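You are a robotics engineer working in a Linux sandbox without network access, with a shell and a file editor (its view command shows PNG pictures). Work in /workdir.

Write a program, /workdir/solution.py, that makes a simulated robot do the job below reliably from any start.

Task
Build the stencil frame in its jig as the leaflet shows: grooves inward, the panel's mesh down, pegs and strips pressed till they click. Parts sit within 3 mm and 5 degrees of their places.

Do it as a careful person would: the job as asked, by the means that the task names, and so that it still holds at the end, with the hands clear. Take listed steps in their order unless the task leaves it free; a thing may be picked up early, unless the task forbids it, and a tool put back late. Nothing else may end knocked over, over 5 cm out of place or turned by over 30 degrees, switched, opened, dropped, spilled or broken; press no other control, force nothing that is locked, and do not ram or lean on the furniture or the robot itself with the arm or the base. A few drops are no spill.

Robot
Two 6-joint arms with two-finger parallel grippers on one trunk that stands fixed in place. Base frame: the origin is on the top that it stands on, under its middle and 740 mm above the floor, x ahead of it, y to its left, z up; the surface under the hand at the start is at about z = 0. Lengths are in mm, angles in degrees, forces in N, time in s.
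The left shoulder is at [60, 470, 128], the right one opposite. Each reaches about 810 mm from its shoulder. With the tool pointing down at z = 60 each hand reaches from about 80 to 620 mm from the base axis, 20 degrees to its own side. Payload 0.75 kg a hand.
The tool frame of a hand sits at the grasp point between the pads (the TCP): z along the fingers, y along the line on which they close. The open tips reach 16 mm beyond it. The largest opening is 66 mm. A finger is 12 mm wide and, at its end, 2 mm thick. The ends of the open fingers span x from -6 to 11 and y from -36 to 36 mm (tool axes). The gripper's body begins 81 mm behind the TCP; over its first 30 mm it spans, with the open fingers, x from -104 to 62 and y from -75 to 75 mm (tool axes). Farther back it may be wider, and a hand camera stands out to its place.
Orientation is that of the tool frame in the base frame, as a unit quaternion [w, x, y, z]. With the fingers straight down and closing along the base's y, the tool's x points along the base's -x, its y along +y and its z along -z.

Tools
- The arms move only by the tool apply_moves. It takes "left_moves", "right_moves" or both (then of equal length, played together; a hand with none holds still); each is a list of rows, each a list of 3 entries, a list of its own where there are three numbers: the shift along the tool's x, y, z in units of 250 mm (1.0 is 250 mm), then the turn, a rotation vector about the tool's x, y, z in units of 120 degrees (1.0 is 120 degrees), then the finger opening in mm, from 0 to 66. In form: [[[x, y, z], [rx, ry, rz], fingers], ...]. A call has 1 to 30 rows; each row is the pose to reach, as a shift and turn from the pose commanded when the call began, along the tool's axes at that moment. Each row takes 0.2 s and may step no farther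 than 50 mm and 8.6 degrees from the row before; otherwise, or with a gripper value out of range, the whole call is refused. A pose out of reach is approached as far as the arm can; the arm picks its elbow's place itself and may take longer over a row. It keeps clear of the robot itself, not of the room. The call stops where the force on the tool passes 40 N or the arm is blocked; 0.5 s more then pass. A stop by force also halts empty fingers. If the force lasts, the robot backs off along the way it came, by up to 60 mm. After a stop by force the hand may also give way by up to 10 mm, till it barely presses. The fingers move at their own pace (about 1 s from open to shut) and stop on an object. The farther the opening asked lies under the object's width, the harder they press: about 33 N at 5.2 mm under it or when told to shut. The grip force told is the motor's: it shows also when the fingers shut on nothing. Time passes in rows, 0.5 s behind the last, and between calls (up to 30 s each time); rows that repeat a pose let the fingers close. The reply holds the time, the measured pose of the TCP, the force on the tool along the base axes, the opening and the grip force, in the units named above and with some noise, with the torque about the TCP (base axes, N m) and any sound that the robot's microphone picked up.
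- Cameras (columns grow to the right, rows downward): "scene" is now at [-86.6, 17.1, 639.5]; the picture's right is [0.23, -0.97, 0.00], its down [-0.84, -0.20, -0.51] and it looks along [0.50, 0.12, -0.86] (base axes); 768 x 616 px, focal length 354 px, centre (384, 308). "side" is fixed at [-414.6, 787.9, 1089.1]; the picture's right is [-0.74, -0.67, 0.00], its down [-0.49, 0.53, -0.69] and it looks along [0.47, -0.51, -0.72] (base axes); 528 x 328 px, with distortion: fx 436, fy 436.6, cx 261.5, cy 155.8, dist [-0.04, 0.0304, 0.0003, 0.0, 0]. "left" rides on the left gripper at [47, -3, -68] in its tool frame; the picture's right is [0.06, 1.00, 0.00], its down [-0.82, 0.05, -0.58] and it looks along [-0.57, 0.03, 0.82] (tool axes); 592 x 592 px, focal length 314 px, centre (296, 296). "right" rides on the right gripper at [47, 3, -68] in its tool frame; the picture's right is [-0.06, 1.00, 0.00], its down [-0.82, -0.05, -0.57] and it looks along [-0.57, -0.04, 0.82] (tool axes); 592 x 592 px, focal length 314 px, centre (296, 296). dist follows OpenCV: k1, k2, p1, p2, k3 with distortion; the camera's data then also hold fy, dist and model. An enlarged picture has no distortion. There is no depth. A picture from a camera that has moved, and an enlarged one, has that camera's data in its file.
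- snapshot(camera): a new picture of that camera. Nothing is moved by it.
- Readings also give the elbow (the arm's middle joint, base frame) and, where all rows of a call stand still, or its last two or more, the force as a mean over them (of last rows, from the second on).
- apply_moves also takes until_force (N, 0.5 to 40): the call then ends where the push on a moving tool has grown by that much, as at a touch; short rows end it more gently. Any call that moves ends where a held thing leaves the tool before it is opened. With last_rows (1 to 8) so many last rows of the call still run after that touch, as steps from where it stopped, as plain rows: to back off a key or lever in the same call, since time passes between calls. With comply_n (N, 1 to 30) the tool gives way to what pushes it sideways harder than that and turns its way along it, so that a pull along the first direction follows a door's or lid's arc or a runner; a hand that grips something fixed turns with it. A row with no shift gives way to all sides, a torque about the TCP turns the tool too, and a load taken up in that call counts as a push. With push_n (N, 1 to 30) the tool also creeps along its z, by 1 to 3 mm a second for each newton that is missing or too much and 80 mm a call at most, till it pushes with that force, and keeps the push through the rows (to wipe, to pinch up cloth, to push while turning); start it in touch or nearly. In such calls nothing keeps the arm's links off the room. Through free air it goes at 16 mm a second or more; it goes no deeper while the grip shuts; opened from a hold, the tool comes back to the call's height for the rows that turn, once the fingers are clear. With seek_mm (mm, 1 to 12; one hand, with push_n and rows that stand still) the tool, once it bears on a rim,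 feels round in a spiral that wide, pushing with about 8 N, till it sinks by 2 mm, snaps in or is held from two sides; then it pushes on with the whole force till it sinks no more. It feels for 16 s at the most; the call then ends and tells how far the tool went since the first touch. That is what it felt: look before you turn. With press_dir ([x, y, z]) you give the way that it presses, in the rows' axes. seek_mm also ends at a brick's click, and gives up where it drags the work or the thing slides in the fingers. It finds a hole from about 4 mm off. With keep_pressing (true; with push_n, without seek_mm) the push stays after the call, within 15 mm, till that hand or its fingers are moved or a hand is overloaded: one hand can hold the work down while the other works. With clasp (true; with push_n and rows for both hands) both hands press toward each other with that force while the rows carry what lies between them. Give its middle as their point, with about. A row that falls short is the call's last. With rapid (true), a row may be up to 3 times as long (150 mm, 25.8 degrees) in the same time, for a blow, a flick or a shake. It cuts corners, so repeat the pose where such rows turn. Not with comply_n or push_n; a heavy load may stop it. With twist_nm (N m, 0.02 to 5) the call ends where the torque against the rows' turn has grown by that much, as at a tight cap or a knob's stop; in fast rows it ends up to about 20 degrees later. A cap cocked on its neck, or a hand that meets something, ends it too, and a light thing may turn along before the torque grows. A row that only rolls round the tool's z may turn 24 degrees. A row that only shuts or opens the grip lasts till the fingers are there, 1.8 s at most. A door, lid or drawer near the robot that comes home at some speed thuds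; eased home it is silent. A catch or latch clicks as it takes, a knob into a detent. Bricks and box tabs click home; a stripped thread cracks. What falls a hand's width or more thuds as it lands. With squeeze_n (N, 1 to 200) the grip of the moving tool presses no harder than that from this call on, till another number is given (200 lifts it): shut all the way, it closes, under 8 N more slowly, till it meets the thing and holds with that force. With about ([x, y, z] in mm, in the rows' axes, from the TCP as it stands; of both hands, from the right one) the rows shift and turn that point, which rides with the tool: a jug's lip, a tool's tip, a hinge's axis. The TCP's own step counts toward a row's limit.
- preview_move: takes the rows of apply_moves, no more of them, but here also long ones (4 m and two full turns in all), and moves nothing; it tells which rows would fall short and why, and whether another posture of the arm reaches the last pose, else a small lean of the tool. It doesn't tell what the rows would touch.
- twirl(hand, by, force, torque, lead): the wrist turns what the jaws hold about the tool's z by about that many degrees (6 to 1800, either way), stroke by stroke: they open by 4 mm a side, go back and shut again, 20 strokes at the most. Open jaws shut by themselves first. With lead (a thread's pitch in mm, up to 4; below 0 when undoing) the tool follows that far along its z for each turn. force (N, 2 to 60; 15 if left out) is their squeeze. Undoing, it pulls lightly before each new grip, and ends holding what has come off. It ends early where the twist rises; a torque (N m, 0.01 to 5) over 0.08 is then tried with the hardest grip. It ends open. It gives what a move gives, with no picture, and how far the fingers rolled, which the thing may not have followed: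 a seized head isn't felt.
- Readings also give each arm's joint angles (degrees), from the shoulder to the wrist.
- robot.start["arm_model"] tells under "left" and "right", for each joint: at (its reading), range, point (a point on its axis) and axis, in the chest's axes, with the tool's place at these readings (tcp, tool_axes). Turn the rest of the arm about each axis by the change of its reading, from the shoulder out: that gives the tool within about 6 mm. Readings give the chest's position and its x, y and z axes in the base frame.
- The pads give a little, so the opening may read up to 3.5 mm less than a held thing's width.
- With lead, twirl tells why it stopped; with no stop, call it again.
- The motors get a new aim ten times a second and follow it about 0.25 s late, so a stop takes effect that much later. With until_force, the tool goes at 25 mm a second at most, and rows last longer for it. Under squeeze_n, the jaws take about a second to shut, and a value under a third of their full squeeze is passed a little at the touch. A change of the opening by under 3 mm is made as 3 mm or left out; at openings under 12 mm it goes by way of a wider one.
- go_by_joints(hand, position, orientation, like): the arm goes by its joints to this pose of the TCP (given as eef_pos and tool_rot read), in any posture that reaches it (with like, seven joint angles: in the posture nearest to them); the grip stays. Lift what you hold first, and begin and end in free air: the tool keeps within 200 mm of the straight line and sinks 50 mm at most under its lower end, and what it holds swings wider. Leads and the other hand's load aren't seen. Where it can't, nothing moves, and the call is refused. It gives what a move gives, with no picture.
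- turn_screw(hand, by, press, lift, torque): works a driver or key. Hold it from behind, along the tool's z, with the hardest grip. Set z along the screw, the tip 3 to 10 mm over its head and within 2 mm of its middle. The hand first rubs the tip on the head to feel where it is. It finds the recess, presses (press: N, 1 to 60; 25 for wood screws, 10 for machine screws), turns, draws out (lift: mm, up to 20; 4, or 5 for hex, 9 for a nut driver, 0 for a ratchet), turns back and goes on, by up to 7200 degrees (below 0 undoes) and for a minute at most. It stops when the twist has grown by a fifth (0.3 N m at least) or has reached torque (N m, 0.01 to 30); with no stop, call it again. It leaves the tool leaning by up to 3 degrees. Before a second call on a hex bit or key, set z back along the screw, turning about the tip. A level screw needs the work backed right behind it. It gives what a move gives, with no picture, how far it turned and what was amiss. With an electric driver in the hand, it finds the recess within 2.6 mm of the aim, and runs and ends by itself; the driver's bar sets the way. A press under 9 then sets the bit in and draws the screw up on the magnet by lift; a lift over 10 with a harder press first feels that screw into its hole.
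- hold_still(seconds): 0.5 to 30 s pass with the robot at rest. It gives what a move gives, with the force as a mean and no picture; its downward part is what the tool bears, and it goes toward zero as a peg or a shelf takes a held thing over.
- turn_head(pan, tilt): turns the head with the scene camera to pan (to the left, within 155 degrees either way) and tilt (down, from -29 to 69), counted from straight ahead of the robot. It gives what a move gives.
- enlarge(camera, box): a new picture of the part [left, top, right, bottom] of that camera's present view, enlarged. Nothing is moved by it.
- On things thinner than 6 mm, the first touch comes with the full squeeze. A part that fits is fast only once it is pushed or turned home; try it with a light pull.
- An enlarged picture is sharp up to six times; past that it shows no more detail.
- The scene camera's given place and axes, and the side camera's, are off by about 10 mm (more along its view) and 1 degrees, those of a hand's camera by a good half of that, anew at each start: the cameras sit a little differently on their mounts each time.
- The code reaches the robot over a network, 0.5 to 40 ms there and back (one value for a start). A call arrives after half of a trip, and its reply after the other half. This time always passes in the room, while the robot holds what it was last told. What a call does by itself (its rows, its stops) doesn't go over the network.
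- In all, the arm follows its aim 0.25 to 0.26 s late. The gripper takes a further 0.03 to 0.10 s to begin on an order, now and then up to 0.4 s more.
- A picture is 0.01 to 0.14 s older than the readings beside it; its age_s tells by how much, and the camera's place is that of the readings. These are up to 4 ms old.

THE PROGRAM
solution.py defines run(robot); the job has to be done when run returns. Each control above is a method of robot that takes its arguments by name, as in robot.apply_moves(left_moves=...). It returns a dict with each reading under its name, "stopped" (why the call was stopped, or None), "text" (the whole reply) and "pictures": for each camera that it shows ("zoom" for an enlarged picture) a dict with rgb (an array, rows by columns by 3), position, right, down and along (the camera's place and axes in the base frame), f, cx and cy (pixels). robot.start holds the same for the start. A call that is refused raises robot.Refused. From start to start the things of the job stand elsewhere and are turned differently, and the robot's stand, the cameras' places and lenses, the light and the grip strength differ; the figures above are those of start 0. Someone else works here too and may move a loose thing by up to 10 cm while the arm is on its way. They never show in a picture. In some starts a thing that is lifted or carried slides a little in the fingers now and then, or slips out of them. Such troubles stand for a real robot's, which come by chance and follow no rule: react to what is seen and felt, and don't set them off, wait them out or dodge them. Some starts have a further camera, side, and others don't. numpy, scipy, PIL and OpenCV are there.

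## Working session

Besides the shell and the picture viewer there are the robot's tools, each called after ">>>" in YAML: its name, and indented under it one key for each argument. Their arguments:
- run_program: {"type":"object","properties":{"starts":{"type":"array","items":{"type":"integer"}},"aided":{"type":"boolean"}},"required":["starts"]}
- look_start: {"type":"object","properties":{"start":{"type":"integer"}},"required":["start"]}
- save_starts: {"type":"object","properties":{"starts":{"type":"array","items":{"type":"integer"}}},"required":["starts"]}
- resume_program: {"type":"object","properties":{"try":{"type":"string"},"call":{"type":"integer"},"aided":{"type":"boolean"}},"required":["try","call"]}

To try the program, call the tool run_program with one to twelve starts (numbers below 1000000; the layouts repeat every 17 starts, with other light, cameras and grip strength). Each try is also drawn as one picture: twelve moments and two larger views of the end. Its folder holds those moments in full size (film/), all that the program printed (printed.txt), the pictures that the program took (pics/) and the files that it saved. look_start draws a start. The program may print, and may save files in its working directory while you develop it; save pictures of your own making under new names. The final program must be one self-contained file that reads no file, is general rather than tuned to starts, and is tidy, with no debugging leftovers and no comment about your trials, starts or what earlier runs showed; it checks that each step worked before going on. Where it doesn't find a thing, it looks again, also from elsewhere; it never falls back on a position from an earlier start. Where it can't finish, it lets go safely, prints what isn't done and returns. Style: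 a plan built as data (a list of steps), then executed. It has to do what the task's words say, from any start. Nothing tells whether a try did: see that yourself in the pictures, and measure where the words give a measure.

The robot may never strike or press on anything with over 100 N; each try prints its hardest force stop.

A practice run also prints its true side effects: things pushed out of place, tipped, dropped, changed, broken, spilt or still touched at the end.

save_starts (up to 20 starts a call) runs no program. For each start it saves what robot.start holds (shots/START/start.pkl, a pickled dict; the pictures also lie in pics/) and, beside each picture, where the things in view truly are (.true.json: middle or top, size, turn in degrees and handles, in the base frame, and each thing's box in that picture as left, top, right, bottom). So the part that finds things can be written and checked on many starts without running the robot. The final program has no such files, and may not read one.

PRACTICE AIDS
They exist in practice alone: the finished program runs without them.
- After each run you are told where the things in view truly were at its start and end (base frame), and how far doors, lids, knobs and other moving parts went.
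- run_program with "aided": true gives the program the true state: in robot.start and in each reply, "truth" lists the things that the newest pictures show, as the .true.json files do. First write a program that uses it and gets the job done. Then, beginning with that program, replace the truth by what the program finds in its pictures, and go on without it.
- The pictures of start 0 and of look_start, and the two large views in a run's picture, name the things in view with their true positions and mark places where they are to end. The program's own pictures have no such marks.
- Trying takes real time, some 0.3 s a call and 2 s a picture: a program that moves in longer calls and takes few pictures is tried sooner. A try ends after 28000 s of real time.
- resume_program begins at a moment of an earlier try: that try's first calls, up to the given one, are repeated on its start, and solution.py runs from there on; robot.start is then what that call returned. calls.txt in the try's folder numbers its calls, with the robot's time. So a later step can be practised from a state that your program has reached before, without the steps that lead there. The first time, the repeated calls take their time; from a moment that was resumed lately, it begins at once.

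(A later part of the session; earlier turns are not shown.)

>>> run_program:
  starts: [102,103,104,105,106,107,108,109,110,111,116,117]
  aided: true

```text
start 102: the program ran to its end; ended at 1251 s after 802 calls; force stops 0; side effects: none; picture: runs/023_start102/film.png
truly, at the start (base frame, mm): long frame bar middle [233.0, 467.0, 19.0], turned 97.0 degrees; short frame bar middle [448.0, -215.0, 19.0], turned -90.0 degrees; long frame bar middle [299.0, 380.0, 19.0], turned -90.0 degrees; short frame bar middle [510.0, -215.0, 19.0], turned -90.0 degrees; stencil panel middle [501.0, 436.0, 19.0], turned -39.0 degrees; corner peg middle [153.0, -102.0, 9.0], turned 139.0 degrees; corner peg middle [142.0, -178.0, 9.0], turned -147.0 degrees; corner peg middle [243.0, -349.0, 18.0], turned 122.0 degrees; corner peg middle [295.0, -289.0, 25.0], turned -106.0 degrees; locking strip middle [295.0, -155.0, 21.0], turned -90.0 degrees; locking strip middle [348.0, -357.0, 18.0], turned 144.0 degrees; locking strip middle [342.0, -155.0, 21.0], turned -90.0 degrees; locking strip middle [593.0, -218.0, 9.0], turned -170.0 degrees; locking strip middle [166.0, -326.0, 9.0], turned 2.0 degrees; locking strip middle [389.0, -275.0, 21.0], turned -90.0 degrees; frame jig middle [370.0, 80.0, 21.0], turned -90.0 degrees
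truly, at the end (base frame, mm): long frame bar middle [454.0, 80.0, 33.0], turned 90.0 degrees; short frame bar middle [370.0, -33.0, 33.0], turned 1.0 degrees; long frame bar middle [288.0, 79.0, 33.0], turned -90.0 degrees; short frame bar middle [371.0, 193.0, 33.0], turned -180.0 degrees; stencil panel middle [501.0, 436.0, 19.0], turned -39.0 degrees; corner peg middle [454.0, 193.0, 41.0], turned 117.0 degrees; corner peg middle [288.0, 192.0, 41.0], turned 103.0 degrees; corner peg middle [347.0, 92.0, 32.0], turned -53.0 degrees; corner peg middle [287.0, -34.0, 40.0], turned 91.0 degrees; locking strip middle [295.0, -155.0, 21.0], turned -90.0 degrees; locking strip middle [348.0, -357.0, 18.0], turned 144.0 degrees; locking strip middle [342.0, -155.0, 21.0], turned -90.0 degrees; locking strip middle [144.0, 88.0, 9.0], turned -89.0 degrees; locking strip middle [166.0, -326.0, 9.0], turned 2.0 degrees; locking strip middle [389.0, -275.0, 21.0], turned -90.0 degrees
seat long bar 1: a long bar is no longer where it was
seat long bar 1: the long bar has slipped in the fingers
seat long bar 1: the long bar has slipped in the fingers
seat peg 3: the peg has slipped in the fingers
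seat peg 3: the peg has slipped in the fingers
seat peg 4: a peg is no longer where it was
seat peg 4: a peg is no longer where it was
seat peg 4: a peg is no longer where it was
seat peg 4: a peg is no longer where it was
seat peg 4: there is no way to take a peg
seat peg 4: a peg is no longer where it was
seat peg 4: a peg is no longer where it was
seat peg 4: a peg is no longer where it was
Not done: seat peg 4; press peg 4 till it clicks; seat panel 1; seat strip 1; press strip 1 till it clicks; seat strip 2; press strip 2 till it clicks; seat strip 3; press strip 3 till it clicks; seat strip 4; press strip 4 till it clicks; seat strip 5; press strip 5 till it clicks; seat strip 6; press strip 6 till it clicks; clear the hands and look the frame over

start 103: the program ran to its end; ended at 1374 s after 810 calls; force stops 0; side effects: none; picture: runs/023_start103/film.png
truly, at the start (base frame, mm): long frame bar middle [239.0, 458.0, 19.0], turned -85.0 degrees; short frame bar middle [448.0, -215.0, 19.0], turned -90.0 degrees; long frame bar middle [299.0, 380.0, 19.0], turned -90.0 degrees; short frame bar middle [581.0, -224.0, 15.0], turned 22.0 degrees; stencil panel middle [518.0, 430.0, 19.0], turned 80.0 degrees; corner peg middle [269.0, -129.0, 18.0], turned -43.0 degrees; corner peg middle [192.0, -283.0, 9.0], turned 162.0 degrees; corner peg middle [363.0, -300.0, 18.0], turned -23.0 degrees; corner peg middle [166.0, -363.0, 9.0], turned -22.0 degrees; locking strip middle [134.0, -151.0, 9.0], turned -11.0 degrees; locking strip middle [295.0, -275.0, 21.0], turned -90.0 degrees; locking strip middle [365.0, -125.0, 18.0], turned -86.0 degrees; locking strip middle [305.0, -390.0, 8.0], turned 124.0 degrees; locking strip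 middle [392.0, -370.0, 15.0], turned 46.0 degrees; locking strip middle [168.0, -251.0, 9.0], turned -89.0 degrees; frame jig middle [370.0, 80.0, 21.0], turned -90.0 degrees
truly, at the end (base frame, mm): long frame bar middle [452.0, 79.0, 33.0], turned 90.0 degrees; short frame bar middle [369.0, -34.0, 33.0], turned 0.0 degrees; long frame bar middle [286.0, 79.0, 33.0], turned -90.0 degrees; short frame bar middle [369.0, 192.0, 33.0], turned -180.0 degrees; stencil panel middle [368.0, 78.0, 33.0], turned 90.0 degrees; corner peg middle [286.0, -34.0, 40.0], turned -132.0 degrees; corner peg middle [286.0, 192.0, 40.0], turned -170.0 degrees; corner peg middle [452.0, 192.0, 40.0], turned 100.0 degrees; corner peg middle [452.0, -34.0, 40.0], turned -143.0 degrees; locking strip middle [369.0, 187.0, 44.0], turned 0.0 degrees; locking strip middle [369.0, -29.0, 44.0], turned 0.0 degrees; locking strip middle [291.0, 124.0, 44.0], turned 90.0 degrees; locking strip middle [447.0, 124.0, 44.0], turned 91.0 degrees; locking strip middle [447.0, 34.0, 44.0], turned -90.0 degrees; locking strip middle [291.0, 34.0, 44.0], turned -90.0 degrees
seat peg 1: the peg has slipped in the fingers
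seat peg 1: a peg is no longer where it was
seat peg 4: the peg has slipped in the fingers
seat strip 6: the strip has slipped in the fingers
seat strip 6: the strip has slipped in the fingers
The frame is built.

start 104: the program ran to its end; ended at 1508 s after 951 calls; force stops 9, the hardest at 46 N; side effects: none; picture: runs/023_start104/film.png
truly, at the start (base frame, mm): long frame bar middle [235.0, 380.0, 19.0], turned -90.0 degrees; short frame bar middle [448.0, -215.0, 19.0], turned -90.0 degrees; long frame bar middle [299.0, 380.0, 19.0], turned -90.0 degrees; short frame bar middle [598.0, -252.0, 10.0], turned -123.0 degrees; stencil panel middle [440.0, 380.0, 19.0], turned -90.0 degrees; corner peg middle [210.0, -134.0, 18.0], turned -85.0 degrees; corner peg middle [205.0, -340.0, 18.0], turned 59.0 degrees; corner peg middle [393.0, -100.0, 18.0], turned -49.0 degrees; corner peg middle [262.0, -234.0, 18.0], turned -77.0 degrees; locking strip middle [159.0, -167.0, 9.0], turned -62.0 degrees; locking strip middle [293.0, -391.0, 9.0], turned 7.0 degrees; locking strip middle [342.0, -155.0, 21.0], turned -90.0 degrees; locking strip middle [367.0, -228.0, 17.0], turned 7.0 degrees; locking strip middle [170.0, -252.0, 9.0], turned 130.0 degrees; locking strip middle [432.0, -396.0, 9.0], turned 12.0 degrees; frame jig middle [370.0, 80.0, 21.0], turned -90.0 degrees
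truly, at the end (base frame, mm): long frame bar middle [453.0, 81.0, 33.0], turned 90.0 degrees; short frame bar middle [371.0, -33.0, 33.0], turned 0.0 degrees; long frame bar middle [287.0, 80.0, 33.0], turned -90.0 degrees; short frame bar middle [369.0, 194.0, 33.0], turned -180.0 degrees; stencil panel middle [370.0, 80.0, 33.0], turned 91.0 degrees; corner peg middle [288.0, -33.0, 40.0], turned -127.0 degrees; corner peg middle [454.0, -32.0, 40.0], turned 176.0 degrees; corner peg middle [452.0, 194.0, 40.0], turned 102.0 degrees; corner peg middle [286.0, 193.0, 41.0], turned 96.0 degrees; locking strip middle [159.0, -167.0, 9.0], turned -62.0 degrees; locking strip middle [448.0, 128.0, 52.0], turned -90.0 degrees; locking strip middle [342.0, -155.0, 21.0], turned -90.0 degrees; locking strip middle [367.0, -228.0, 17.0], turned 7.0 degrees; locking strip middle [371.0, -28.0, 44.0], turned 0.0 degrees; locking strip middle [293.0, 36.0, 44.0], turned 90.0 degrees
seat peg 1: the peg has slipped in the fingers
seat peg 4: a peg is no longer where it was
seat peg 4: the peg has slipped in the fingers
seat peg 4: a peg is no longer where it was
seat panel 1: the panel has slipped in the fingers
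press strip 3 till it clicks: a strip has not clicked
press strip 3 till it clicks: a strip has not clicked
press strip 3 till it clicks: a strip has not clicked
press strip 3 till it clicks: a strip has not clicked
press strip 3 till it clicks: a strip has not clicked
press strip 3 till it clicks: a strip has not clicked
press strip 3 till it clicks: a strip has not clicked
press strip 3 till it clicks: a strip has not clicked
press strip 3 till it clicks: a strip has not clicked
Not done: press strip 3 till it clicks; seat strip 4; press strip 4 till it clicks; seat strip 5; press strip 5 till it clicks; seat strip 6; press strip 6 till it clicks; clear the hands and look the frame over

start 105: the program ran to its end; ended at 417 s after 248 calls; force stops 0; side effects: none; picture: runs/023_start105/film.png
truly, at the start (base frame, mm): long frame bar middle [136.0, 291.0, 16.0], turned -160.0 degrees; short frame bar middle [448.0, -265.0, 19.0], turned -90.0 degrees; long frame bar middle [299.0, 330.0, 19.0], turned -90.0 degrees; short frame bar middle [510.0, -265.0, 19.0], turned -90.0 degrees; stencil panel middle [476.0, 333.0, 19.0], turned -3.0 degrees; corner peg middle [201.0, -110.0, 12.0], turned -167.0 degrees; corner peg middle [469.0, -398.0, 18.0], turned 150.0 degrees; corner peg middle [271.0, -450.0, 9.0], turned -92.0 degrees; corner peg middle [236.0, -427.0, 15.0], turned -13.0 degrees; locking strip middle [295.0, -205.0, 21.0], turned -90.0 degrees; locking strip middle [340.0, -442.0, 8.0], turned 133.0 degrees; locking strip middle [158.0, -235.0, 9.0], turned 25.0 degrees; locking strip middle [342.0, -325.0, 21.0], turned -90.0 degrees; locking strip middle [576.0, -248.0, 9.0], turned 91.0 degrees; locking strip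 middle [158.0, -358.0, 9.0], turned 9.0 degrees; frame parts board middle [370.0, 30.0, 12.0], turned -90.0 degrees
truly, at the end (base frame, mm): long frame bar middle [453.0, 29.0, 33.0], turned 90.0 degrees; short frame bar middle [369.0, 143.0, 33.0], turned 180.0 degrees; long frame bar middle [287.0, 30.0, 33.0], turned -90.0 degrees; short frame bar middle [370.0, -83.0, 33.0], turned 0.0 degrees; stencil panel middle [476.0, 333.0, 19.0], turned -3.0 degrees; corner peg middle [201.0, -109.0, 12.0], turned 172.0 degrees; corner peg middle [288.0, -82.0, 45.0], turned 157.0 degrees; corner peg middle [271.0, -450.0, 9.0], turned -92.0 degrees; corner peg middle [236.0, -427.0, 15.0], turned -13.0 degrees; locking strip middle [295.0, -205.0, 21.0], turned -90.0 degrees; locking strip middle [340.0, -442.0, 8.0], turned 133.0 degrees; locking strip middle [158.0, -235.0, 9.0], turned 25.0 degrees; locking strip middle [342.0, -325.0, 21.0], turned -90.0 degrees; locking strip middle [576.0, -248.0, 9.0], turned 91.0 degrees; locking strip middle [158.0, -358.0, 9.0], turned 9.0 degrees; frame jig middle [370.0, 30.0, 21.0], turned -90.0 degrees
press peg 1 till it clicks: the right arm found no clear way
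press peg 1 till it clicks: the right arm found no clear way
press peg 1 till it clicks: the right arm found no clear way
press peg 1 till it clicks: the right arm found no clear way
press peg 1 till it clicks: the right arm found no clear way
press peg 1 till it clicks: the right arm found no clear way
press peg 1 till it clicks: the right arm found no clear way
press peg 1 till it clicks: the right arm found no clear way
press peg 1 till it clicks: the right arm found no clear way
Not done: press peg 1 till it clicks; seat peg 2; press peg 2 till it clicks; seat peg 3; press peg 3 till it clicks; seat peg 4; press peg 4 till it clicks; seat panel 1; seat strip 1; press strip 1 till it clicks; seat strip 2; press strip 2 till it clicks; seat strip 3; press strip 3 till it clicks; seat strip 4; press strip 4 till it clicks; seat strip 5; press strip 5 till it clicks; seat strip 6; press strip 6 till it clicks; clear the hands and look the frame over

start 106: the program ran to its end; ended at 1322 s after 782 calls; force stops 0; side effects: none; picture: runs/023_start106/film.png
truly, at the start (base frame, mm): long frame bar middle [230.0, 356.0, 19.0], turned -91.0 degrees; short frame bar middle [448.0, -265.0, 19.0], turned -90.0 degrees; long frame bar middle [299.0, 330.0, 19.0], turned -90.0 degrees; short frame bar middle [585.0, -229.0, 15.0], turned 12.0 degrees; stencil panel middle [495.0, 328.0, 19.0], turned 178.0 degrees; corner peg middle [159.0, -152.0, 9.0], turned -86.0 degrees; corner peg middle [235.0, -428.0, 9.0], turned -11.0 degrees; corner peg middle [195.0, -228.0, 15.0], turned 71.0 degrees; corner peg middle [164.0, -325.0, 15.0], turned -129.0 degrees; locking strip middle [295.0, -205.0, 21.0], turned -90.0 degrees; locking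 strip middle [313.0, -385.0, 17.0], turned -95.0 degrees; locking strip middle [523.0, -355.0, 18.0], turned -28.0 degrees; locking strip middle [182.0, -398.0, 9.0], turned 124.0 degrees; locking strip middle [389.0, -205.0, 21.0], turned -90.0 degrees; locking strip middle [313.0, -297.0, 21.0], turned -56.0 degrees; frame jig middle [370.0, 30.0, 21.0], turned -90.0 degrees
truly, at the end (base frame, mm): long frame bar middle [451.0, 30.0, 33.0], turned 90.0 degrees; short frame bar middle [369.0, -84.0, 33.0], turned 0.0 degrees; long frame bar middle [286.0, 29.0, 33.0], turned -90.0 degrees; short frame bar middle [369.0, 143.0, 33.0], turned -180.0 degrees; stencil panel middle [368.0, 29.0, 33.0], turned -90.0 degrees; corner peg middle [451.0, 143.0, 40.0], turned 87.0 degrees; corner peg middle [451.0, -83.0, 40.0], turned 82.0 degrees; corner peg middle [286.0, -84.0, 40.0], turned -100.0 degrees; corner peg middle [286.0, 142.0, 40.0], turned 129.0 degrees; locking strip middle [291.0, -16.0, 44.0], turned 90.0 degrees; locking strip middle [446.0, 75.0, 44.0], turned -90.0 degrees; locking strip middle [291.0, 74.0, 44.0], turned 89.0 degrees; locking strip middle [369.0, 138.0, 44.0], turned 0.0 degrees; locking strip middle [369.0, -79.0, 44.0], turned 0.0 degrees; locking strip middle [446.0, -15.0, 44.0], turned 90.0 degrees
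seat short bar 2: the short bar has slipped in the fingers
seat peg 2: the peg has slipped in the fingers
seat peg 4: the peg has slipped in the fingers
The frame is built.

start 107: the program ran to its end; ended at 668 s after 439 calls; force stops 0; side effects: none; picture: runs/023_start107/film.png
truly, at the start (base frame, mm): long frame bar middle [213.0, 467.0, 19.0], turned -88.0 degrees; short frame bar middle [448.0, -115.0, 19.0], turned -90.0 degrees; long frame bar middle [299.0, 480.0, 19.0], turned -90.0 degrees; short frame bar middle [561.0, -187.0, 10.0], turned -90.0 degrees; stencil panel middle [492.0, 511.0, 19.0], turned 161.0 degrees; corner peg middle [164.0, 14.0, 9.0], turned 167.0 degrees; corner peg middle [382.0, -235.0, 18.0], turned -40.0 degrees; corner peg middle [395.0, -115.0, 18.0], turned 83.0 degrees; corner peg middle [160.0, -237.0, 8.0], turned 64.0 degrees; locking strip middle [295.0, -55.0, 21.0], turned -90.0 degrees; locking strip middle [168.0, -102.0, 9.0], turned -31.0 degrees; locking strip middle [342.0, -55.0, 21.0], turned -90.0 degrees; locking strip middle [342.0, -175.0, 21.0], turned -90.0 degrees; locking strip middle [389.0, -55.0, 21.0], turned -90.0 degrees; locking strip middle [281.0, -249.0, 18.0], turned -133.0 degrees; frame jig middle [370.0, 180.0, 21.0], turned -90.0 degrees
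truly, at the end (base frame, mm): long frame bar middle [287.0, 181.0, 33.0], turned -90.0 degrees; short frame bar middle [371.0, 67.0, 33.0], turned 0.0 degrees; long frame bar middle [453.0, 180.0, 33.0], turned 90.0 degrees; short frame bar middle [370.0, 293.0, 33.0], turned 180.0 degrees; stencil panel middle [492.0, 511.0, 19.0], turned 161.0 degrees; corner peg middle [337.0, 219.0, 38.0], turned 17.0 degrees; corner peg middle [288.0, 68.0, 40.0], turned -156.0 degrees; corner peg middle [453.0, 293.0, 40.0], turned 103.0 degrees; corner peg middle [454.0, 67.0, 40.0], turned -81.0 degrees; locking strip middle [295.0, -55.0, 21.0], turned -90.0 degrees; locking strip middle [168.0, -102.0, 9.0], turned -31.0 degrees; locking strip middle [342.0, -55.0, 21.0], turned -90.0 degrees; locking strip middle [342.0, -175.0, 21.0], turned -90.0 degrees; locking strip middle [389.0, -55.0, 21.0], turned -90.0 degrees; locking strip middle [281.0, -249.0, 18.0], turned -133.0 degrees
seat peg 3: the peg has slipped in the fingers
seat peg 4: there is no way to take a peg
seat peg 4: there is no way to take a peg
seat peg 4: there is no way to take a peg
seat peg 4: there is no way to take a peg
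seat peg 4: there is no way to take a peg
seat peg 4: there is no way to take a peg
seat peg 4: there is no way to take a peg
seat peg 4: there is no way to take a peg
seat peg 4: there is no way to take a peg
Not done: seat peg 4; press peg 4 till it clicks; seat panel 1; seat strip 1; press strip 1 till it clicks; seat strip 2; press strip 2 till it clicks; seat strip 3; press strip 3 till it clicks; seat strip 4; press strip 4 till it clicks; seat strip 5; press strip 5 till it clicks; seat strip 6; press strip 6 till it clicks; clear the hands and look the frame over

start 108: the program ran to its end; ended at 983 s after 718 calls; force stops 0; side effects: none; picture: runs/023_start108/film.png
truly, at the start (base frame, mm): long frame bar middle [102.0, 177.0, 10.0], turned -99.0 degrees; short frame bar middle [448.0, -415.0, 19.0], turned -90.0 degrees; long frame bar middle [299.0, 245.0, 19.0], turned 102.0 degrees; short frame bar middle [581.0, -426.0, 15.0], turned 140.0 degrees; stencil panel middle [503.0, 212.0, 19.0], turned -90.0 degrees; corner peg middle [144.0, -265.0, 8.0], turned -25.0 degrees; corner peg middle [210.0, -424.0, 18.0], turned 169.0 degrees; corner peg middle [326.0, -306.0, 18.0], turned -51.0 degrees; corner peg middle [194.0, -494.0, 15.0], turned -67.0 degrees; locking strip middle [138.0, -350.0, 9.0], turned -33.0 degrees; locking strip middle [200.0, -588.0, 9.0], turned -1.0 degrees; locking strip middle [275.0, -495.0, 17.0], turned -78.0 degrees; locking strip middle [275.0, -376.0, 17.0], turned -97.0 degrees; locking strip middle [389.0, -355.0, 21.0], turned -90.0 degrees; locking strip middle [327.0, -529.0, 17.0], turned 93.0 degrees; frame jig middle [370.0, -120.0, 21.0], turned -90.0 degrees
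truly, at the end (base frame, mm): long frame bar middle [453.0, -119.0, 33.0], turned 90.0 degrees; short frame bar middle [370.0, -233.0, 33.0], turned 0.0 degrees; long frame bar middle [287.0, -120.0, 33.0], turned -90.0 degrees; short frame bar middle [370.0, -7.0, 33.0], turned -180.0 degrees; stencil panel middle [503.0, 212.0, 19.0], turned -90.0 degrees; corner peg middle [287.0, -233.0, 40.0], turned 141.0 degrees; corner peg middle [287.0, -7.0, 40.0], turned -175.0 degrees; corner peg middle [356.0, -138.0, 38.0], turned 167.0 degrees; corner peg middle [453.0, -6.0, 40.0], turned -129.0 degrees; locking strip middle [138.0, -350.0, 9.0], turned -33.0 degrees; locking strip middle [200.0, -588.0, 9.0], turned -1.0 degrees; locking strip middle [275.0, -495.0, 17.0], turned -78.0 degrees; locking strip middle [275.0, -376.0, 17.0], turned -97.0 degrees; locking strip middle [389.0, -355.0, 21.0], turned -90.0 degrees; locking strip middle [327.0, -529.0, 17.0], turned 93.0 degrees
seat long bar 2: the long bar has slipped in the fingers
seat peg 1: the peg has slipped in the fingers
seat peg 4: a peg is no longer where it was
seat peg 4: something is in the way of the fingers
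seat peg 4: something is in the way of the fingers
seat peg 4: something is in the way of the fingers
seat peg 4: a peg is no longer where it was
seat peg 4: something is in the way of the fingers
seat peg 4: something is in the way of the fingers
seat peg 4: something is in the way of the fingers
seat peg 4: a peg is no longer where it was
Not done: seat peg 4; press peg 4 till it clicks; seat panel 1; seat strip 1; press strip 1 till it clicks; seat strip 2; press strip 2 till it clicks; seat strip 3; press strip 3 till it clicks; seat strip 4; press strip 4 till it clicks; seat strip 5; press strip 5 till it clicks; seat strip 6; press strip 6 till it clicks; clear the hands and look the frame over

start 109: the program ran to its end; ended at 1329 s after 808 calls; force stops 0; side effects: none; picture: runs/023_start109/film.png
truly, at the start (base frame, mm): long frame bar middle [199.0, 389.0, 18.0], turned -98.0 degrees; short frame bar middle [448.0, -215.0, 19.0], turned -90.0 degrees; long frame bar middle [299.0, 380.0, 19.0], turned -90.0 degrees; short frame bar middle [582.0, -228.0, 15.0], turned 137.0 degrees; stencil panel middle [457.0, 473.0, 19.0], turned -165.0 degrees; corner peg middle [138.0, -144.0, 9.0], turned -116.0 degrees; corner peg middle [406.0, -364.0, 12.0], turned -89.0 degrees; corner peg middle [260.0, -351.0, 18.0], turned -144.0 degrees; corner peg middle [273.0, -293.0, 18.0], turned -40.0 degrees; locking strip middle [295.0, -155.0, 21.0], turned -90.0 degrees; locking strip middle [324.0, -381.0, 14.0], turned 64.0 degrees; locking strip middle [170.0, -260.0, 8.0], turned -142.0 degrees; locking strip middle [342.0, -275.0, 21.0], turned -90.0 degrees; locking strip middle [389.0, -155.0, 21.0], turned -90.0 degrees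; locking strip middle [184.0, -386.0, 9.0], turned -37.0 degrees; frame jig middle [370.0, 80.0, 21.0], turned -90.0 degrees
truly, at the end (base frame, mm): long frame bar middle [454.0, 81.0, 33.0], turned 90.0 degrees; short frame bar middle [371.0, -33.0, 33.0], turned 0.0 degrees; long frame bar middle [287.0, 80.0, 33.0], turned -90.0 degrees; short frame bar middle [371.0, 194.0, 33.0], turned -180.0 degrees; stencil panel middle [371.0, 80.0, 33.0], turned 90.0 degrees; corner peg middle [454.0, 194.0, 40.0], turned 102.0 degrees; corner peg middle [454.0, -32.0, 40.0], turned -48.0 degrees; corner peg middle [287.0, 193.0, 40.0], turned 102.0 degrees; corner peg middle [287.0, -33.0, 40.0], turned -38.0 degrees; locking strip middle [292.0, 35.0, 44.0], turned -90.0 degrees; locking strip middle [292.0, 125.0, 44.0], turned -90.0 degrees; locking strip middle [371.0, 189.0, 44.0], turned -1.0 degrees; locking strip middle [371.0, -28.0, 44.0], turned -180.0 degrees; locking strip middle [449.0, 126.0, 44.0], turned 90.0 degrees; locking strip middle [449.0, 36.0, 44.0], turned -90.0 degrees
seat short bar 1: the short bar has slipped in the fingers
seat peg 1: the peg has slipped in the fingers
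seat peg 4: the peg has slipped in the fingers
seat strip 6: the strip has slipped in the fingers
The frame is built.

start 110: the program ran to its end; ended at 2063 s after 1393 calls; force stops 0; side effects: none; picture: runs/023_start110/film.png
truly, at the start (base frame, mm): long frame bar middle [210.0, 359.0, 19.0], turned -87.0 degrees; short frame bar middle [471.0, -205.0, 19.0], turned 81.0 degrees; long frame bar middle [299.0, 380.0, 19.0], turned -90.0 degrees; short frame bar middle [554.0, -295.0, 16.0], turned 79.0 degrees; stencil panel middle [450.0, 463.0, 19.0], turned 131.0 degrees; corner peg middle [135.0, -126.0, 9.0], turned -47.0 degrees; corner peg middle [243.0, -394.0, 9.0], turned -33.0 degrees; corner peg middle [150.0, -346.0, 8.0], turned 145.0 degrees; corner peg middle [258.0, -278.0, 18.0], turned -148.0 degrees; locking strip middle [295.0, -155.0, 21.0], turned -90.0 degrees; locking strip middle [295.0, -353.0, 18.0], turned 71.0 degrees; locking strip middle [184.0, -312.0, 12.0], turned -93.0 degrees; locking strip middle [182.0, -203.0, 8.0], turned 95.0 degrees; locking strip middle [396.0, -376.0, 14.0], turned 116.0 degrees; locking strip middle [389.0, -275.0, 21.0], turned -90.0 degrees; frame jig middle [370.0, 80.0, 21.0], turned -90.0 degrees
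truly, at the end (base frame, mm): long frame bar middle [453.0, 79.0, 33.0], turned 90.0 degrees; short frame bar middle [370.0, -34.0, 33.0], turned 0.0 degrees; long frame bar middle [287.0, 79.0, 33.0], turned -90.0 degrees; short frame bar middle [371.0, 193.0, 33.0], turned 180.0 degrees; stencil panel middle [371.0, 79.0, 33.0], turned -90.0 degrees; corner peg middle [453.0, 192.0, 40.0], turned 116.0 degrees; corner peg middle [287.0, 192.0, 40.0], turned 153.0 degrees; corner peg middle [453.0, -34.0, 41.0], turned -96.0 degrees; corner peg middle [287.0, -34.0, 41.0], turned -113.0 degrees; locking strip middle [292.0, 124.0, 44.0], turned 90.0 degrees; locking strip middle [292.0, 34.0, 44.0], turned 90.0 degrees; locking strip middle [448.0, 124.0, 44.0], turned 90.0 degrees; locking strip middle [371.0, 188.0, 44.0], turned 180.0 degrees; locking strip middle [448.0, 34.0, 44.0], turned -90.0 degrees; locking strip middle [370.0, -29.0, 44.0], turned 180.0 degrees
seat short bar 1: the short bar has slipped in the fingers
seat short bar 1: a short bar will not go in
seat short bar 1: a short bar will not go in
seat short bar 1: a short bar will not go in
seat short bar 1: a short bar will not go in
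seat peg 4: the peg has slipped in the fingers
seat panel 1: the panel has slipped in the fingers
seat panel 1: the panel has slipped in the fingers
seat panel 1: the panel has slipped in the fingers
The frame is built.

start 111: the program ran to its end; ended at 1213 s after 684 calls; force stops 0; side effects: none; picture: runs/023_start111/film.png
truly, at the start (base frame, mm): long frame bar middle [235.0, 380.0, 19.0], turned -90.0 degrees; short frame bar middle [448.0, -215.0, 19.0], turned -90.0 degrees; long frame bar middle [299.0, 380.0, 19.0], turned -90.0 degrees; short frame bar middle [554.0, -246.0, 15.0], turned 98.0 degrees; stencil panel middle [445.0, 440.0, 19.0], turned 97.0 degrees; corner peg middle [226.0, -79.0, 18.0], turned -80.0 degrees; corner peg middle [396.0, -94.0, 18.0], turned -117.0 degrees; corner peg middle [328.0, -352.0, 18.0], turned 44.0 degrees; corner peg middle [229.0, -328.0, 18.0], turned -82.0 degrees; locking strip middle [157.0, -145.0, 9.0], turned 72.0 degrees; locking strip middle [142.0, -242.0, 9.0], turned -138.0 degrees; locking strip middle [148.0, -350.0, 9.0], turned 153.0 degrees; locking strip middle [307.0, -201.0, 17.0], turned 7.0 degrees; locking strip middle [399.0, -209.0, 20.0], turned -98.0 degrees; locking strip middle [252.0, -389.0, 8.0], turned -146.0 degrees; frame jig middle [370.0, 80.0, 21.0], turned -90.0 degrees
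truly, at the end (base frame, mm): long frame bar middle [452.0, 80.0, 33.0], turned 90.0 degrees; short frame bar middle [370.0, -33.0, 33.0], turned 0.0 degrees; long frame bar middle [286.0, 80.0, 33.0], turned -90.0 degrees; short frame bar middle [369.0, 193.0, 33.0], turned -180.0 degrees; stencil panel middle [369.0, 79.0, 33.0], turned -90.0 degrees; corner peg middle [287.0, -33.0, 40.0], turned 171.0 degrees; corner peg middle [452.0, 193.0, 40.0], turned 105.0 degrees; corner peg middle [452.0, -33.0, 40.0], turned -114.0 degrees; corner peg middle [286.0, 193.0, 40.0], turned 97.0 degrees; locking strip middle [292.0, 35.0, 44.0], turned 90.0 degrees; locking strip middle [370.0, -28.0, 44.0], turned 0.0 degrees; locking strip middle [369.0, 188.0, 44.0], turned -180.0 degrees; locking strip middle [291.0, 125.0, 44.0], turned -90.0 degrees; locking strip middle [447.0, 35.0, 44.0], turned -90.0 degrees; locking strip middle [447.0, 125.0, 44.0], turned 90.0 degrees
The frame is built.

start 116: the program ran to its end; ended at 1275 s after 770 calls; force stops 0; side effects: none; picture: runs/023_start116/film.png
truly, at the start (base frame, mm): long frame bar middle [117.0, 273.0, 10.0], turned 73.0 degrees; short frame bar middle [455.0, -294.0, 19.0], turned -93.0 degrees; long frame bar middle [299.0, 280.0, 19.0], turned -90.0 degrees; short frame bar middle [577.0, -347.0, 15.0], turned 52.0 degrees; stencil panel middle [460.0, 367.0, 19.0], turned 111.0 degrees; corner peg middle [169.0, -246.0, 9.0], turned -115.0 degrees; corner peg middle [387.0, -463.0, 12.0], turned -180.0 degrees; corner peg middle [192.0, -437.0, 15.0], turned -33.0 degrees; corner peg middle [277.0, -431.0, 18.0], turned 119.0 degrees; locking strip middle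 [264.0, -231.0, 18.0], turned -83.0 degrees; locking strip middle [142.0, -337.0, 9.0], turned 71.0 degrees; locking strip middle [288.0, -323.0, 17.0], turned -148.0 degrees; locking strip middle [254.0, -491.0, 9.0], turned 109.0 degrees; locking strip middle [389.0, -255.0, 21.0], turned -90.0 degrees; locking strip middle [389.0, -375.0, 21.0], turned -90.0 degrees; frame parts board middle [370.0, -20.0, 12.0], turned -90.0 degrees
truly, at the end (base frame, mm): long frame bar middle [287.0, -20.0, 33.0], turned -90.0 degrees; short frame bar middle [370.0, -133.0, 33.0], turned 0.0 degrees; long frame bar middle [453.0, -20.0, 33.0], turned 90.0 degrees; short frame bar middle [370.0, 93.0, 33.0], turned 180.0 degrees; stencil panel middle [460.0, 367.0, 19.0], turned 111.0 degrees; corner peg middle [286.0, 93.0, 41.0], turned 87.0 degrees; corner peg middle [453.0, -133.0, 40.0], turned -154.0 degrees; corner peg middle [337.0, -102.0, 32.0], turned -111.0 degrees; corner peg middle [453.0, 93.0, 40.0], turned -97.0 degrees; locking strip middle [138.0, -50.0, 9.0], turned -50.0 degrees; locking strip middle [142.0, -337.0, 9.0], turned 71.0 degrees; locking strip middle [288.0, -323.0, 17.0], turned -148.0 degrees; locking strip middle [254.0, -491.0, 9.0], turned 109.0 degrees; locking strip middle [389.0, -255.0, 21.0], turned -90.0 degrees; locking strip middle [389.0, -375.0, 21.0], turned -90.0 degrees
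seat short bar 1: a short bar is no longer where it was
seat peg 2: the peg has slipped in the fingers
seat peg 4: the peg has slipped in the fingers
seat peg 4: a peg is no longer where it was
seat peg 4: there is no way to take a peg
seat peg 4: a peg is no longer where it was
seat peg 4: there is no way to take a peg
seat peg 4: a peg is no longer where it was
seat peg 4: a peg is no longer where it was
seat peg 4: a peg is no longer where it was
Not done: seat peg 4; press peg 4 till it clicks; seat panel 1; seat strip 1; press strip 1 till it clicks; seat strip 2; press strip 2 till it clicks; seat strip 3; press strip 3 till it clicks; seat strip 4; press strip 4 till it clicks; seat strip 5; press strip 5 till it clicks; seat strip 6; press strip 6 till it clicks; clear the hands and look the frame over

start 117: the program ran to its end; ended at 1424 s after 819 calls; force stops 0; side effects: none; picture: runs/023_start117/film.png
truly, at the start (base frame, mm): long frame bar middle [174.0, 241.0, 16.0], turned -71.0 degrees; short frame bar middle [448.0, -415.0, 19.0], turned -90.0 degrees; long frame bar middle [299.0, 180.0, 19.0], turned -90.0 degrees; short frame bar middle [510.0, -415.0, 19.0], turned -90.0 degrees; stencil panel middle [487.0, 229.0, 19.0], turned 47.0 degrees; corner peg middle [142.0, -291.0, 9.0], turned 134.0 degrees; corner peg middle [551.0, -399.0, 9.0], turned 4.0 degrees; corner peg middle [374.0, -415.0, 18.0], turned -86.0 degrees; corner peg middle [267.0, -523.0, 18.0], turned -178.0 degrees; locking strip middle [295.0, -355.0, 21.0], turned -90.0 degrees; locking strip middle [373.0, -558.0, 18.0], turned -155.0 degrees; locking strip middle [576.0, -459.0, 9.0], turned -2.0 degrees; locking strip middle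 [248.0, -595.0, 8.0], turned -78.0 degrees; locking strip middle [376.0, -320.0, 20.0], turned 62.0 degrees; locking strip middle [368.0, -476.0, 17.0], turned 87.0 degrees; frame jig middle [370.0, -120.0, 21.0], turned -90.0 degrees
truly, at the end (base frame, mm): long frame bar middle [454.0, -121.0, 33.0], turned 90.0 degrees; short frame bar middle [370.0, -233.0, 33.0], turned 0.0 degrees; long frame bar middle [287.0, -120.0, 33.0], turned -90.0 degrees; short frame bar middle [370.0, -8.0, 33.0], turned -180.0 degrees; stencil panel middle [345.0, 145.0, 19.0], turned 176.0 degrees; corner peg middle [366.0, -156.0, 38.0], turned 89.0 degrees; corner peg middle [454.0, -8.0, 41.0], turned -161.0 degrees; corner peg middle [287.0, -7.0, 41.0], turned 99.0 degrees; corner peg middle [356.0, -104.0, 32.0], turned 100.0 degrees; locking strip middle [295.0, -355.0, 21.0], turned -90.0 degrees; locking strip middle [373.0, -558.0, 18.0], turned -155.0 degrees; locking strip middle [576.0, -459.0, 9.0], turned -2.0 degrees; locking strip middle [248.0, -595.0, 8.0], turned -78.0 degrees; locking strip middle [375.0, -320.0, 20.0], turned 63.0 degrees; locking strip middle [368.0, -476.0, 17.0], turned 87.0 degrees
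seat peg 2: the peg has slipped in the fingers
seat peg 2: the peg has slipped in the fingers
seat peg 3: a peg is no longer where it was
seat peg 3: a peg is nowhere to be seen
seat peg 3: a peg is nowhere to be seen
seat peg 3: a peg is no longer where it was
seat peg 3: a peg is no longer where it was
seat peg 3: a peg is no longer where it was
seat peg 3: a peg is nowhere to be seen
seat peg 3: a peg is no longer where it was
Not done: seat peg 3; press peg 3 till it clicks; seat peg 4; press peg 4 till it clicks; seat panel 1; seat strip 1; press strip 1 till it clicks; seat strip 2; press strip 2 till it clicks; seat strip 3; press strip 3 till it clicks; seat strip 4; press strip 4 till it clicks; seat strip 5; press strip 5 till it clicks; seat strip 6; press strip 6 till it clicks; clear the hands and look the frame over
```

```bash
cd /workdir && grep -n "CHAOS" runs/023_start1*/out.txt | cut -c10-120; echo; grep -n "STEP seat peg 1" -A45 runs/023_start105/out.txt | cut -c1-200 | grep -v "^[0-9]*-    fit\|there " | head -50; cat src/j_room.py
```

```text
start102/out.txt:41:CHAOS long bar [  0.57 -84.37  66.43] 75
start102/out.txt:67:CHAOS long bar [  0.07 -82.93  72.6 ] 96
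start102/out.txt:243:CHAOS peg [ 23.57 -69.5   94.84] 420
start103/out.txt:95:CHAOS peg [  47.28 -171.73  103.2 ] 209
start103/out.txt:223:CHAOS peg [ 122.68 -221.49   85.7 ] 407
start103/out.txt:407:CHAOS strip [ 303.01 -124.43   76.58] 720
start103/out.txt:419:CHAOS strip [ 146.51 -152.72   89.06] 740
start104/out.txt:105:CHAOS peg [120.43  55.25  83.22] 239
start104/out.txt:257:CHAOS peg [116.91  75.24  88.79] 474
start104/out.txt:312:CHAOS panel [-66.87  38.63  98.82] 544
start106/out.txt:68:CHAOS short bar [ -11.97 -205.56  111.32] 156
start106/out.txt:137:CHAOS peg [  75.32 -160.85  182.53] 268
start106/out.txt:216:CHAOS peg [131.71  24.38  88.55] 417
start107/out.txt:143:CHAOS peg [-17.21  22.88  90.81] 309
start108/out.txt:41:CHAOS long bar [-69.23   8.23  76.69] 118
start108/out.txt:118:CHAOS peg [ 28.18 -77.19  69.92] 275
start109/out.txt:52:CHAOS short bar [212.68  57.44  59.09] 127
start109/out.txt:115:CHAOS peg [ 120.21 -179.77  120.69] 231
start109/out.txt:223:CHAOS peg [ 132.66 -223.11   87.49] 413
start109/out.txt:414:CHAOS strip [ 454.39 -177.17   39.82] 743
start110/out.txt:451:CHAOS peg [112.7  -67.38 112.97] 901
start110/out.txt:503:CHAOS panel [-223.     67.04   65.7 ] 1013
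start110/out.txt:521:CHAOS panel [-143.17   73.07   91.99] 1036
start110/out.txt:549:CHAOS panel [-65.84  44.84 113.97] 1069
start116/out.txt:170:CHAOS peg [  13.65 -159.55  121.62] 333
start116/out.txt:261:CHAOS peg [ 82.39 -67.31  83.72] 505
start117/out.txt:121:CHAOS peg [76.28 -2.14 70.11] 260
start117/out.txt:144:CHAOS peg [ -9.63 -28.02  85.99] 278

82:STEP seat peg 1 191 313.6
83-  pick peg [428.16  99.07  18.05] tilt 90.64 cost 6.84 [('right', 18.0, 32.0, 31)]
84-    lying peg [ 0.74  0.25 -0.01  1.4  -0.87 -0.27] 0.53 #23@195
85-    reach 0.92 [ 0.88 -0.27 -0.2  -0.23  0.05  0.15]
86-    close 18.0 16.4 33.4
88-  plan right 3.99 1.99 1 [('right', 16.4, 60)]
89-    helper 219.58
91-    hover 0.89 [ 0.51  0.16 -0.8  -0.01  0.84 -1.03]
92-    enter -3.48 [ 1.2  -0.26 14.52  0.05  0.83 -1.21] [ 0.97 -0.26]
93-    lower 0.85 [-0.38  0.34  0.66 -0.27 -0.52  0.58]
94-    push right 5 [-0.57  0.41  0.42] [-0.7, 3.8, 10.7] False
95-    push right 9 [-0.4   0.35 -0.87] [-1.3, -5.5, 15.1] False
96-    pinned [-0.86  0.96  4.93]
97-    drawn [-0.6   0.9   4.94]
98-STEP press peg 1 till it clicks 220 365.7
99-TROUBLE press peg 1 till it clicks the right arm found no clear way 222 [('press_part', 2507), ('_travel', 2669), ('travel', 1704)]
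100-TROUBLE press peg 1 till it clicks the right arm found no clear way 224 [('free_hands', 2558), ('park', 1713), ('_travel', 2669), ('travel', 1704)]
101-TROUBLE press peg 1 till it clicks the right arm found no clear way 226 [('free_hands', 2558), ('park', 1713), ('_travel', 2669), ('travel', 1704)]
102-  SHORT 227 [ 95.97  29.17  77.93 -49.59 107.42 115.73]
103-TROUBLE press peg 1 till it clicks the right arm found no clear way 229 [('free_hands', 2558), ('park', 1713), ('_travel', 2669), ('travel', 1704)]
104-  SHORT 230 [ 96.8   31.32  70.6  -49.32 113.21 113.53]
105-TROUBLE press peg 1 till it clicks the right arm found no clear way 232 [('free_hands', 2558), ('park', 1713), ('_travel', 2669), ('travel', 1704)]
106-  STOP 233 stopped in row 4 (right hand): the arm was blocked (forearm on the robot's body); the commanded
107-TROUBLE press peg 1 till it clicks the right arm found no clear way 235 [('free_hands', 2558), ('park', 1713), ('_travel', 2669), ('travel', 1704)]
108-  STOP 236 stopped in row 4 (right hand): the arm was blocked (forearm on the robot's body); the commanded
109-TROUBLE press peg 1 till it clicks the right arm found no clear way 238 [('free_hands', 2558), ('park', 1713), ('_travel', 2669), ('travel', 1704)]
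110-TROUBLE press peg 1 till it clicks the right arm found no clear way 240 [('free_hands', 2558), ('park', 1713), ('_travel', 2669), ('travel', 1704)]
111-TROUBLE press peg 1 till it clicks the right arm found no clear way 242 [('free_hands', 2558), ('park', 1713), ('_travel', 2669), ('travel', 1704)]
112-END calls 248 clock 417.5 wall 991.57 cpu 59.12
# ---------------------------------------------------------------- keeping clear

FINGER = make_fingers(0).skin(3)
FINGER = np.vstack([FINGER[FINGER[:, 2] > -12], make_fingers(0).skin(9)])
FINGER = FINGER[FINGER[:, 1] >= 0]
PALM_SKIN = PALM.skin(22)
ARM_RADIUS = 45
FOREARM_SHAPE = Shape([drum(0, 0, ARM_RADIUS, -30, FOREARM + 30)], step=50)
MARGIN = 25     # the room that a hand keeps on its ways
SKIM = 13       # how high a load is carried over what stands on the table
DROOP = 0.15    # and how much higher for each mm that it stands out from the fingers


def finger_points(opening):
    one = FINGER + (0, opening / 2, 0)
    return np.vstack([one, one * (1, -1, 1)])


def forearm_points(arm, postures):
    elbow, wrist, _ = arm.chain(postures)
    return wrist[:, None] + (elbow - wrist)[:, None] * np.linspace(0, 1, 6)[:, None]


def distance_from(bodies, points):
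    """How far each row of points stays from some bodies."""
    flat = points.reshape(-1, 3)
    return np.min([shape.distance(carry(inverse(at), flat)) for shape, at in bodies], 0).reshape(points.shape[:2]).min(1, initial=np.inf)


def apart(tools, opening, bodies):
    """How far the fingers and the palm, at each of some tool poses, stay from some bodies."""
    out = np.full((2, len(tools)), np.inf)
    for shape, at in bodies:
        local = inverse(at) @ tools
        near = np.flatnonzero(shape.distance(carry(local, np.array([[0, 0, -107]]))[:, 0]) < 215)
        for row, points in zip(out, (finger_points(opening), PALM_SKIN)):
            if len(near):
                distance = shape.distance(carry(local[near], points).reshape(-1, 3)).reshape(len(near), -1).min(1)
                row[near] = np.minimum(row[near], distance)
    return out


class Room:
    """The terrain and the tall things around it, with the margins that the parts of an arm keep from them."""

    def __init__(self, terrain, posts):
        self.terrain, self.posts = terrain, posts

    @functools.lru_cache(maxsize=8)
    def wider(self, margin):
        return self.terrain.grown(margin)

    def for_fingers(self, tools, opening, margin):
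        return self.wider(margin).clearance(carry(tools, finger_points(opening)))

    def for_arm(self, arm, postures, opening):
        """For each posture, the height to spare under the palm and the forearm, and the room beside the tall things."""
        tools, forearm = arm.tool(postures), forearm_points(arm, postures)
        under = np.minimum(self.wider(12).clearance(carry(tools, PALM_SKIN)), self.wider(ARM_RADIUS).clearance(forearm) - ARM_RADIUS)
        return np.array([under, np.minimum(apart(tools, opening, self.posts).min(0), distance_from(self.posts, forearm) - ARM_RADIUS) - 6])

    def for_travel(self, hand, postures, bodies=()):
        """The same for a whole hand and its load, and beside some more bodies."""
        tools = hand.arm.tool(postures)
        opening = max(hand.opening, hand.asked)
        beside = apart(tools, opening, bodies).min(0)
        if bodies:
            beside = np.minimum(beside, distance_from(bodies, forearm_points(hand.arm, postures)) - ARM_RADIUS)
        rooms = [self.for_arm(hand.arm, postures, opening), (self.for_fingers(tools, opening, 12), beside)]
        if hand.held:
            skin = carry(inverse(hand.grip), hand.held.shape.skin(10))
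            load = carry(tools, skin)
            droop = DROOP * np.maximum(norm(skin, axis=1) - 30, 0)
            rooms.append((self.wider(12).clearance(load - np.outer(droop, UP)), distance_from([*self.posts, *bodies], load)))
        return np.min(rooms, 0)


def rows_through(arm, postures, pace=1.0):
    """Rows along straight ways, in joint angles, from posture to posture; gentle at both ends."""
    postures = np.array(postures)
    fine = np.vstack([np.linspace(a, b, 25)[:-1] for a, b in zip(postures, postures[1:])] + [postures[-1:]])
    tools = arm.tool(fine)
    steps = gap(tools[:-1], tools[1:])
    cost = np.max([norm(steps[:, :3], axis=1) / 40, norm(steps[:, 3:], axis=1) / 7, np.abs(np.diff(fine, axis=0)).max(1) / 12], 0)
    length = np.r_[0, np.cumsum(cost / pace + 1e-9)]
    pitch = np.r_[0.5, np.ones(max(math.ceil(length[-1] - 1.3), 0)), 0.55, 0.25]
    marks = np.cumsum(pitch) / pitch.sum() * length[-1]
    return np.array([np.interp(marks, length, joint) for joint in fine.T]).T


def raised(arm, q, height, drawn_in):
    """A posture whose tool is higher and nearer to the shoulder; by the shoulder alone if need be."""
    tool = arm.tool(q)
    straight = arm.joints(shifted(tool, height * UP + drawn_in * unit((arm.foot - tool)[:3, 3] * (1, 1, 0))))
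    if joint_room(straight) > 2 and np.abs(straight - q).max() < 70:
        return straight
    return np.maximum(q - (0, height / 7, 0, 0, 0, 0), np.minimum(q, JOINT_RANGE[0]))


def withdrawn(arm, q, distance):
    """A posture whose tool is drawn back along its fingers, if there is one."""
    behind = arm.joints(arm.tool(q) @ back(distance))
    return behind if joint_room(behind) > 0 and np.abs(behind - q).max() < 70 else q


def moved(first, second):
    """How far tools move over the table; a degree of turn counts as a millimetre."""
    steps = gap(first, second)
    return norm(steps[:, :2], axis=1) + norm(steps[:, 3:], axis=1)


def skimming(hand, goal, room):
    """The way to a posture, no higher over the table than need be; a load that slips has not far to fall."""
    fine = np.vstack([hand.q, rows_through(hand.arm, [hand.q, goal], 0.3)])
    tools = hand.arm.tool(fine)
    gone = np.r_[0, np.cumsum(moved(tools[:-1], tools[1:]))]
    needed = tools[:, 2, 3] + SKIM + 4 - room.for_travel(hand, fine)[0]
    heights = (needed - 0.4 * np.abs(gone - gone[:, None])).max(1)
    heights = np.maximum(heights, np.interp(gone, gone[[0, -1]] + (0, 1e-6), tools[[0, -1], 2, 3]))
    low = hand.arm.joints(shifted(tools, np.outer(heights - tools[:, 2, 3], UP)))
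    return [hand.q, *low, goal] if joint_room(low).min() > -1 and np.abs(low - fine).max() < 60 else None


def ways_to(hand, goal, room, detours, least_lift):
    """Ways to a posture, the plainest first: the postures to pass, the room to keep under and beside the hand, and the pace."""
    low = hand.held and not least_lift and skimming(hand, goal, room)
    if low:
        yield low, (SKIM, MARGIN), 0.55
    lifts = [lift for lift in ((0, 0), (35, 0), (70, 0), (40, 60), (120, 0), (90, 120), (190, 0), (190, 120)) if lift[0] >= least_lift]
    for margin, via, drawn_back, lift in itertools.product((MARGIN, MARGIN / 2, MARGIN / 5), [[]] + [[q] for q in detours], (0, 80), lifts):
        first, last = (withdrawn(hand.arm, q, drawn_back) for q in (hand.q, goal))
        yield [hand.q, first] + [raised(hand.arm, q, *lift) for q in [first, *via, last]] + [last, goal], (margin, margin), 0.8 if hand.held else 1


def route(hand, goal, room, bodies, detours, least_lift):
    """Rows that take a hand to a posture clear of everything, or None. From a tight end it has to go straight up."""
    ends = np.array([hand.q, goal])
    spares = np.minimum(room.for_travel(hand, ends, bodies) - 3, 8).T[..., None]
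    for postures, margins, pace in ways_to(hand, goal, room, detours, least_lift):
        checked = rows_through(hand.arm, postures, 0.4)
        tools, wanted = hand.arm.tool(checked), np.outer(margins, np.ones(len(checked)))
        for end, spare in zip(hand.arm.tool(ends), spares):
            aside, away = moved(end, tools), norm(tools[:, :3, 3] - end[:3, 3], axis=1)
            wanted = np.min([wanted, spare + 2 * aside, np.maximum(spare, 0) + away * margins[1] / 150], 0)
            wanted[0, (aside < 5) & (tools[:, 2, 3] > end[2, 3] - 1)] = -np.inf
        if (room.for_travel(hand, checked, bodies) >= wanted).all():
            return rows_through(hand.arm, postures, pace)
    return None
```

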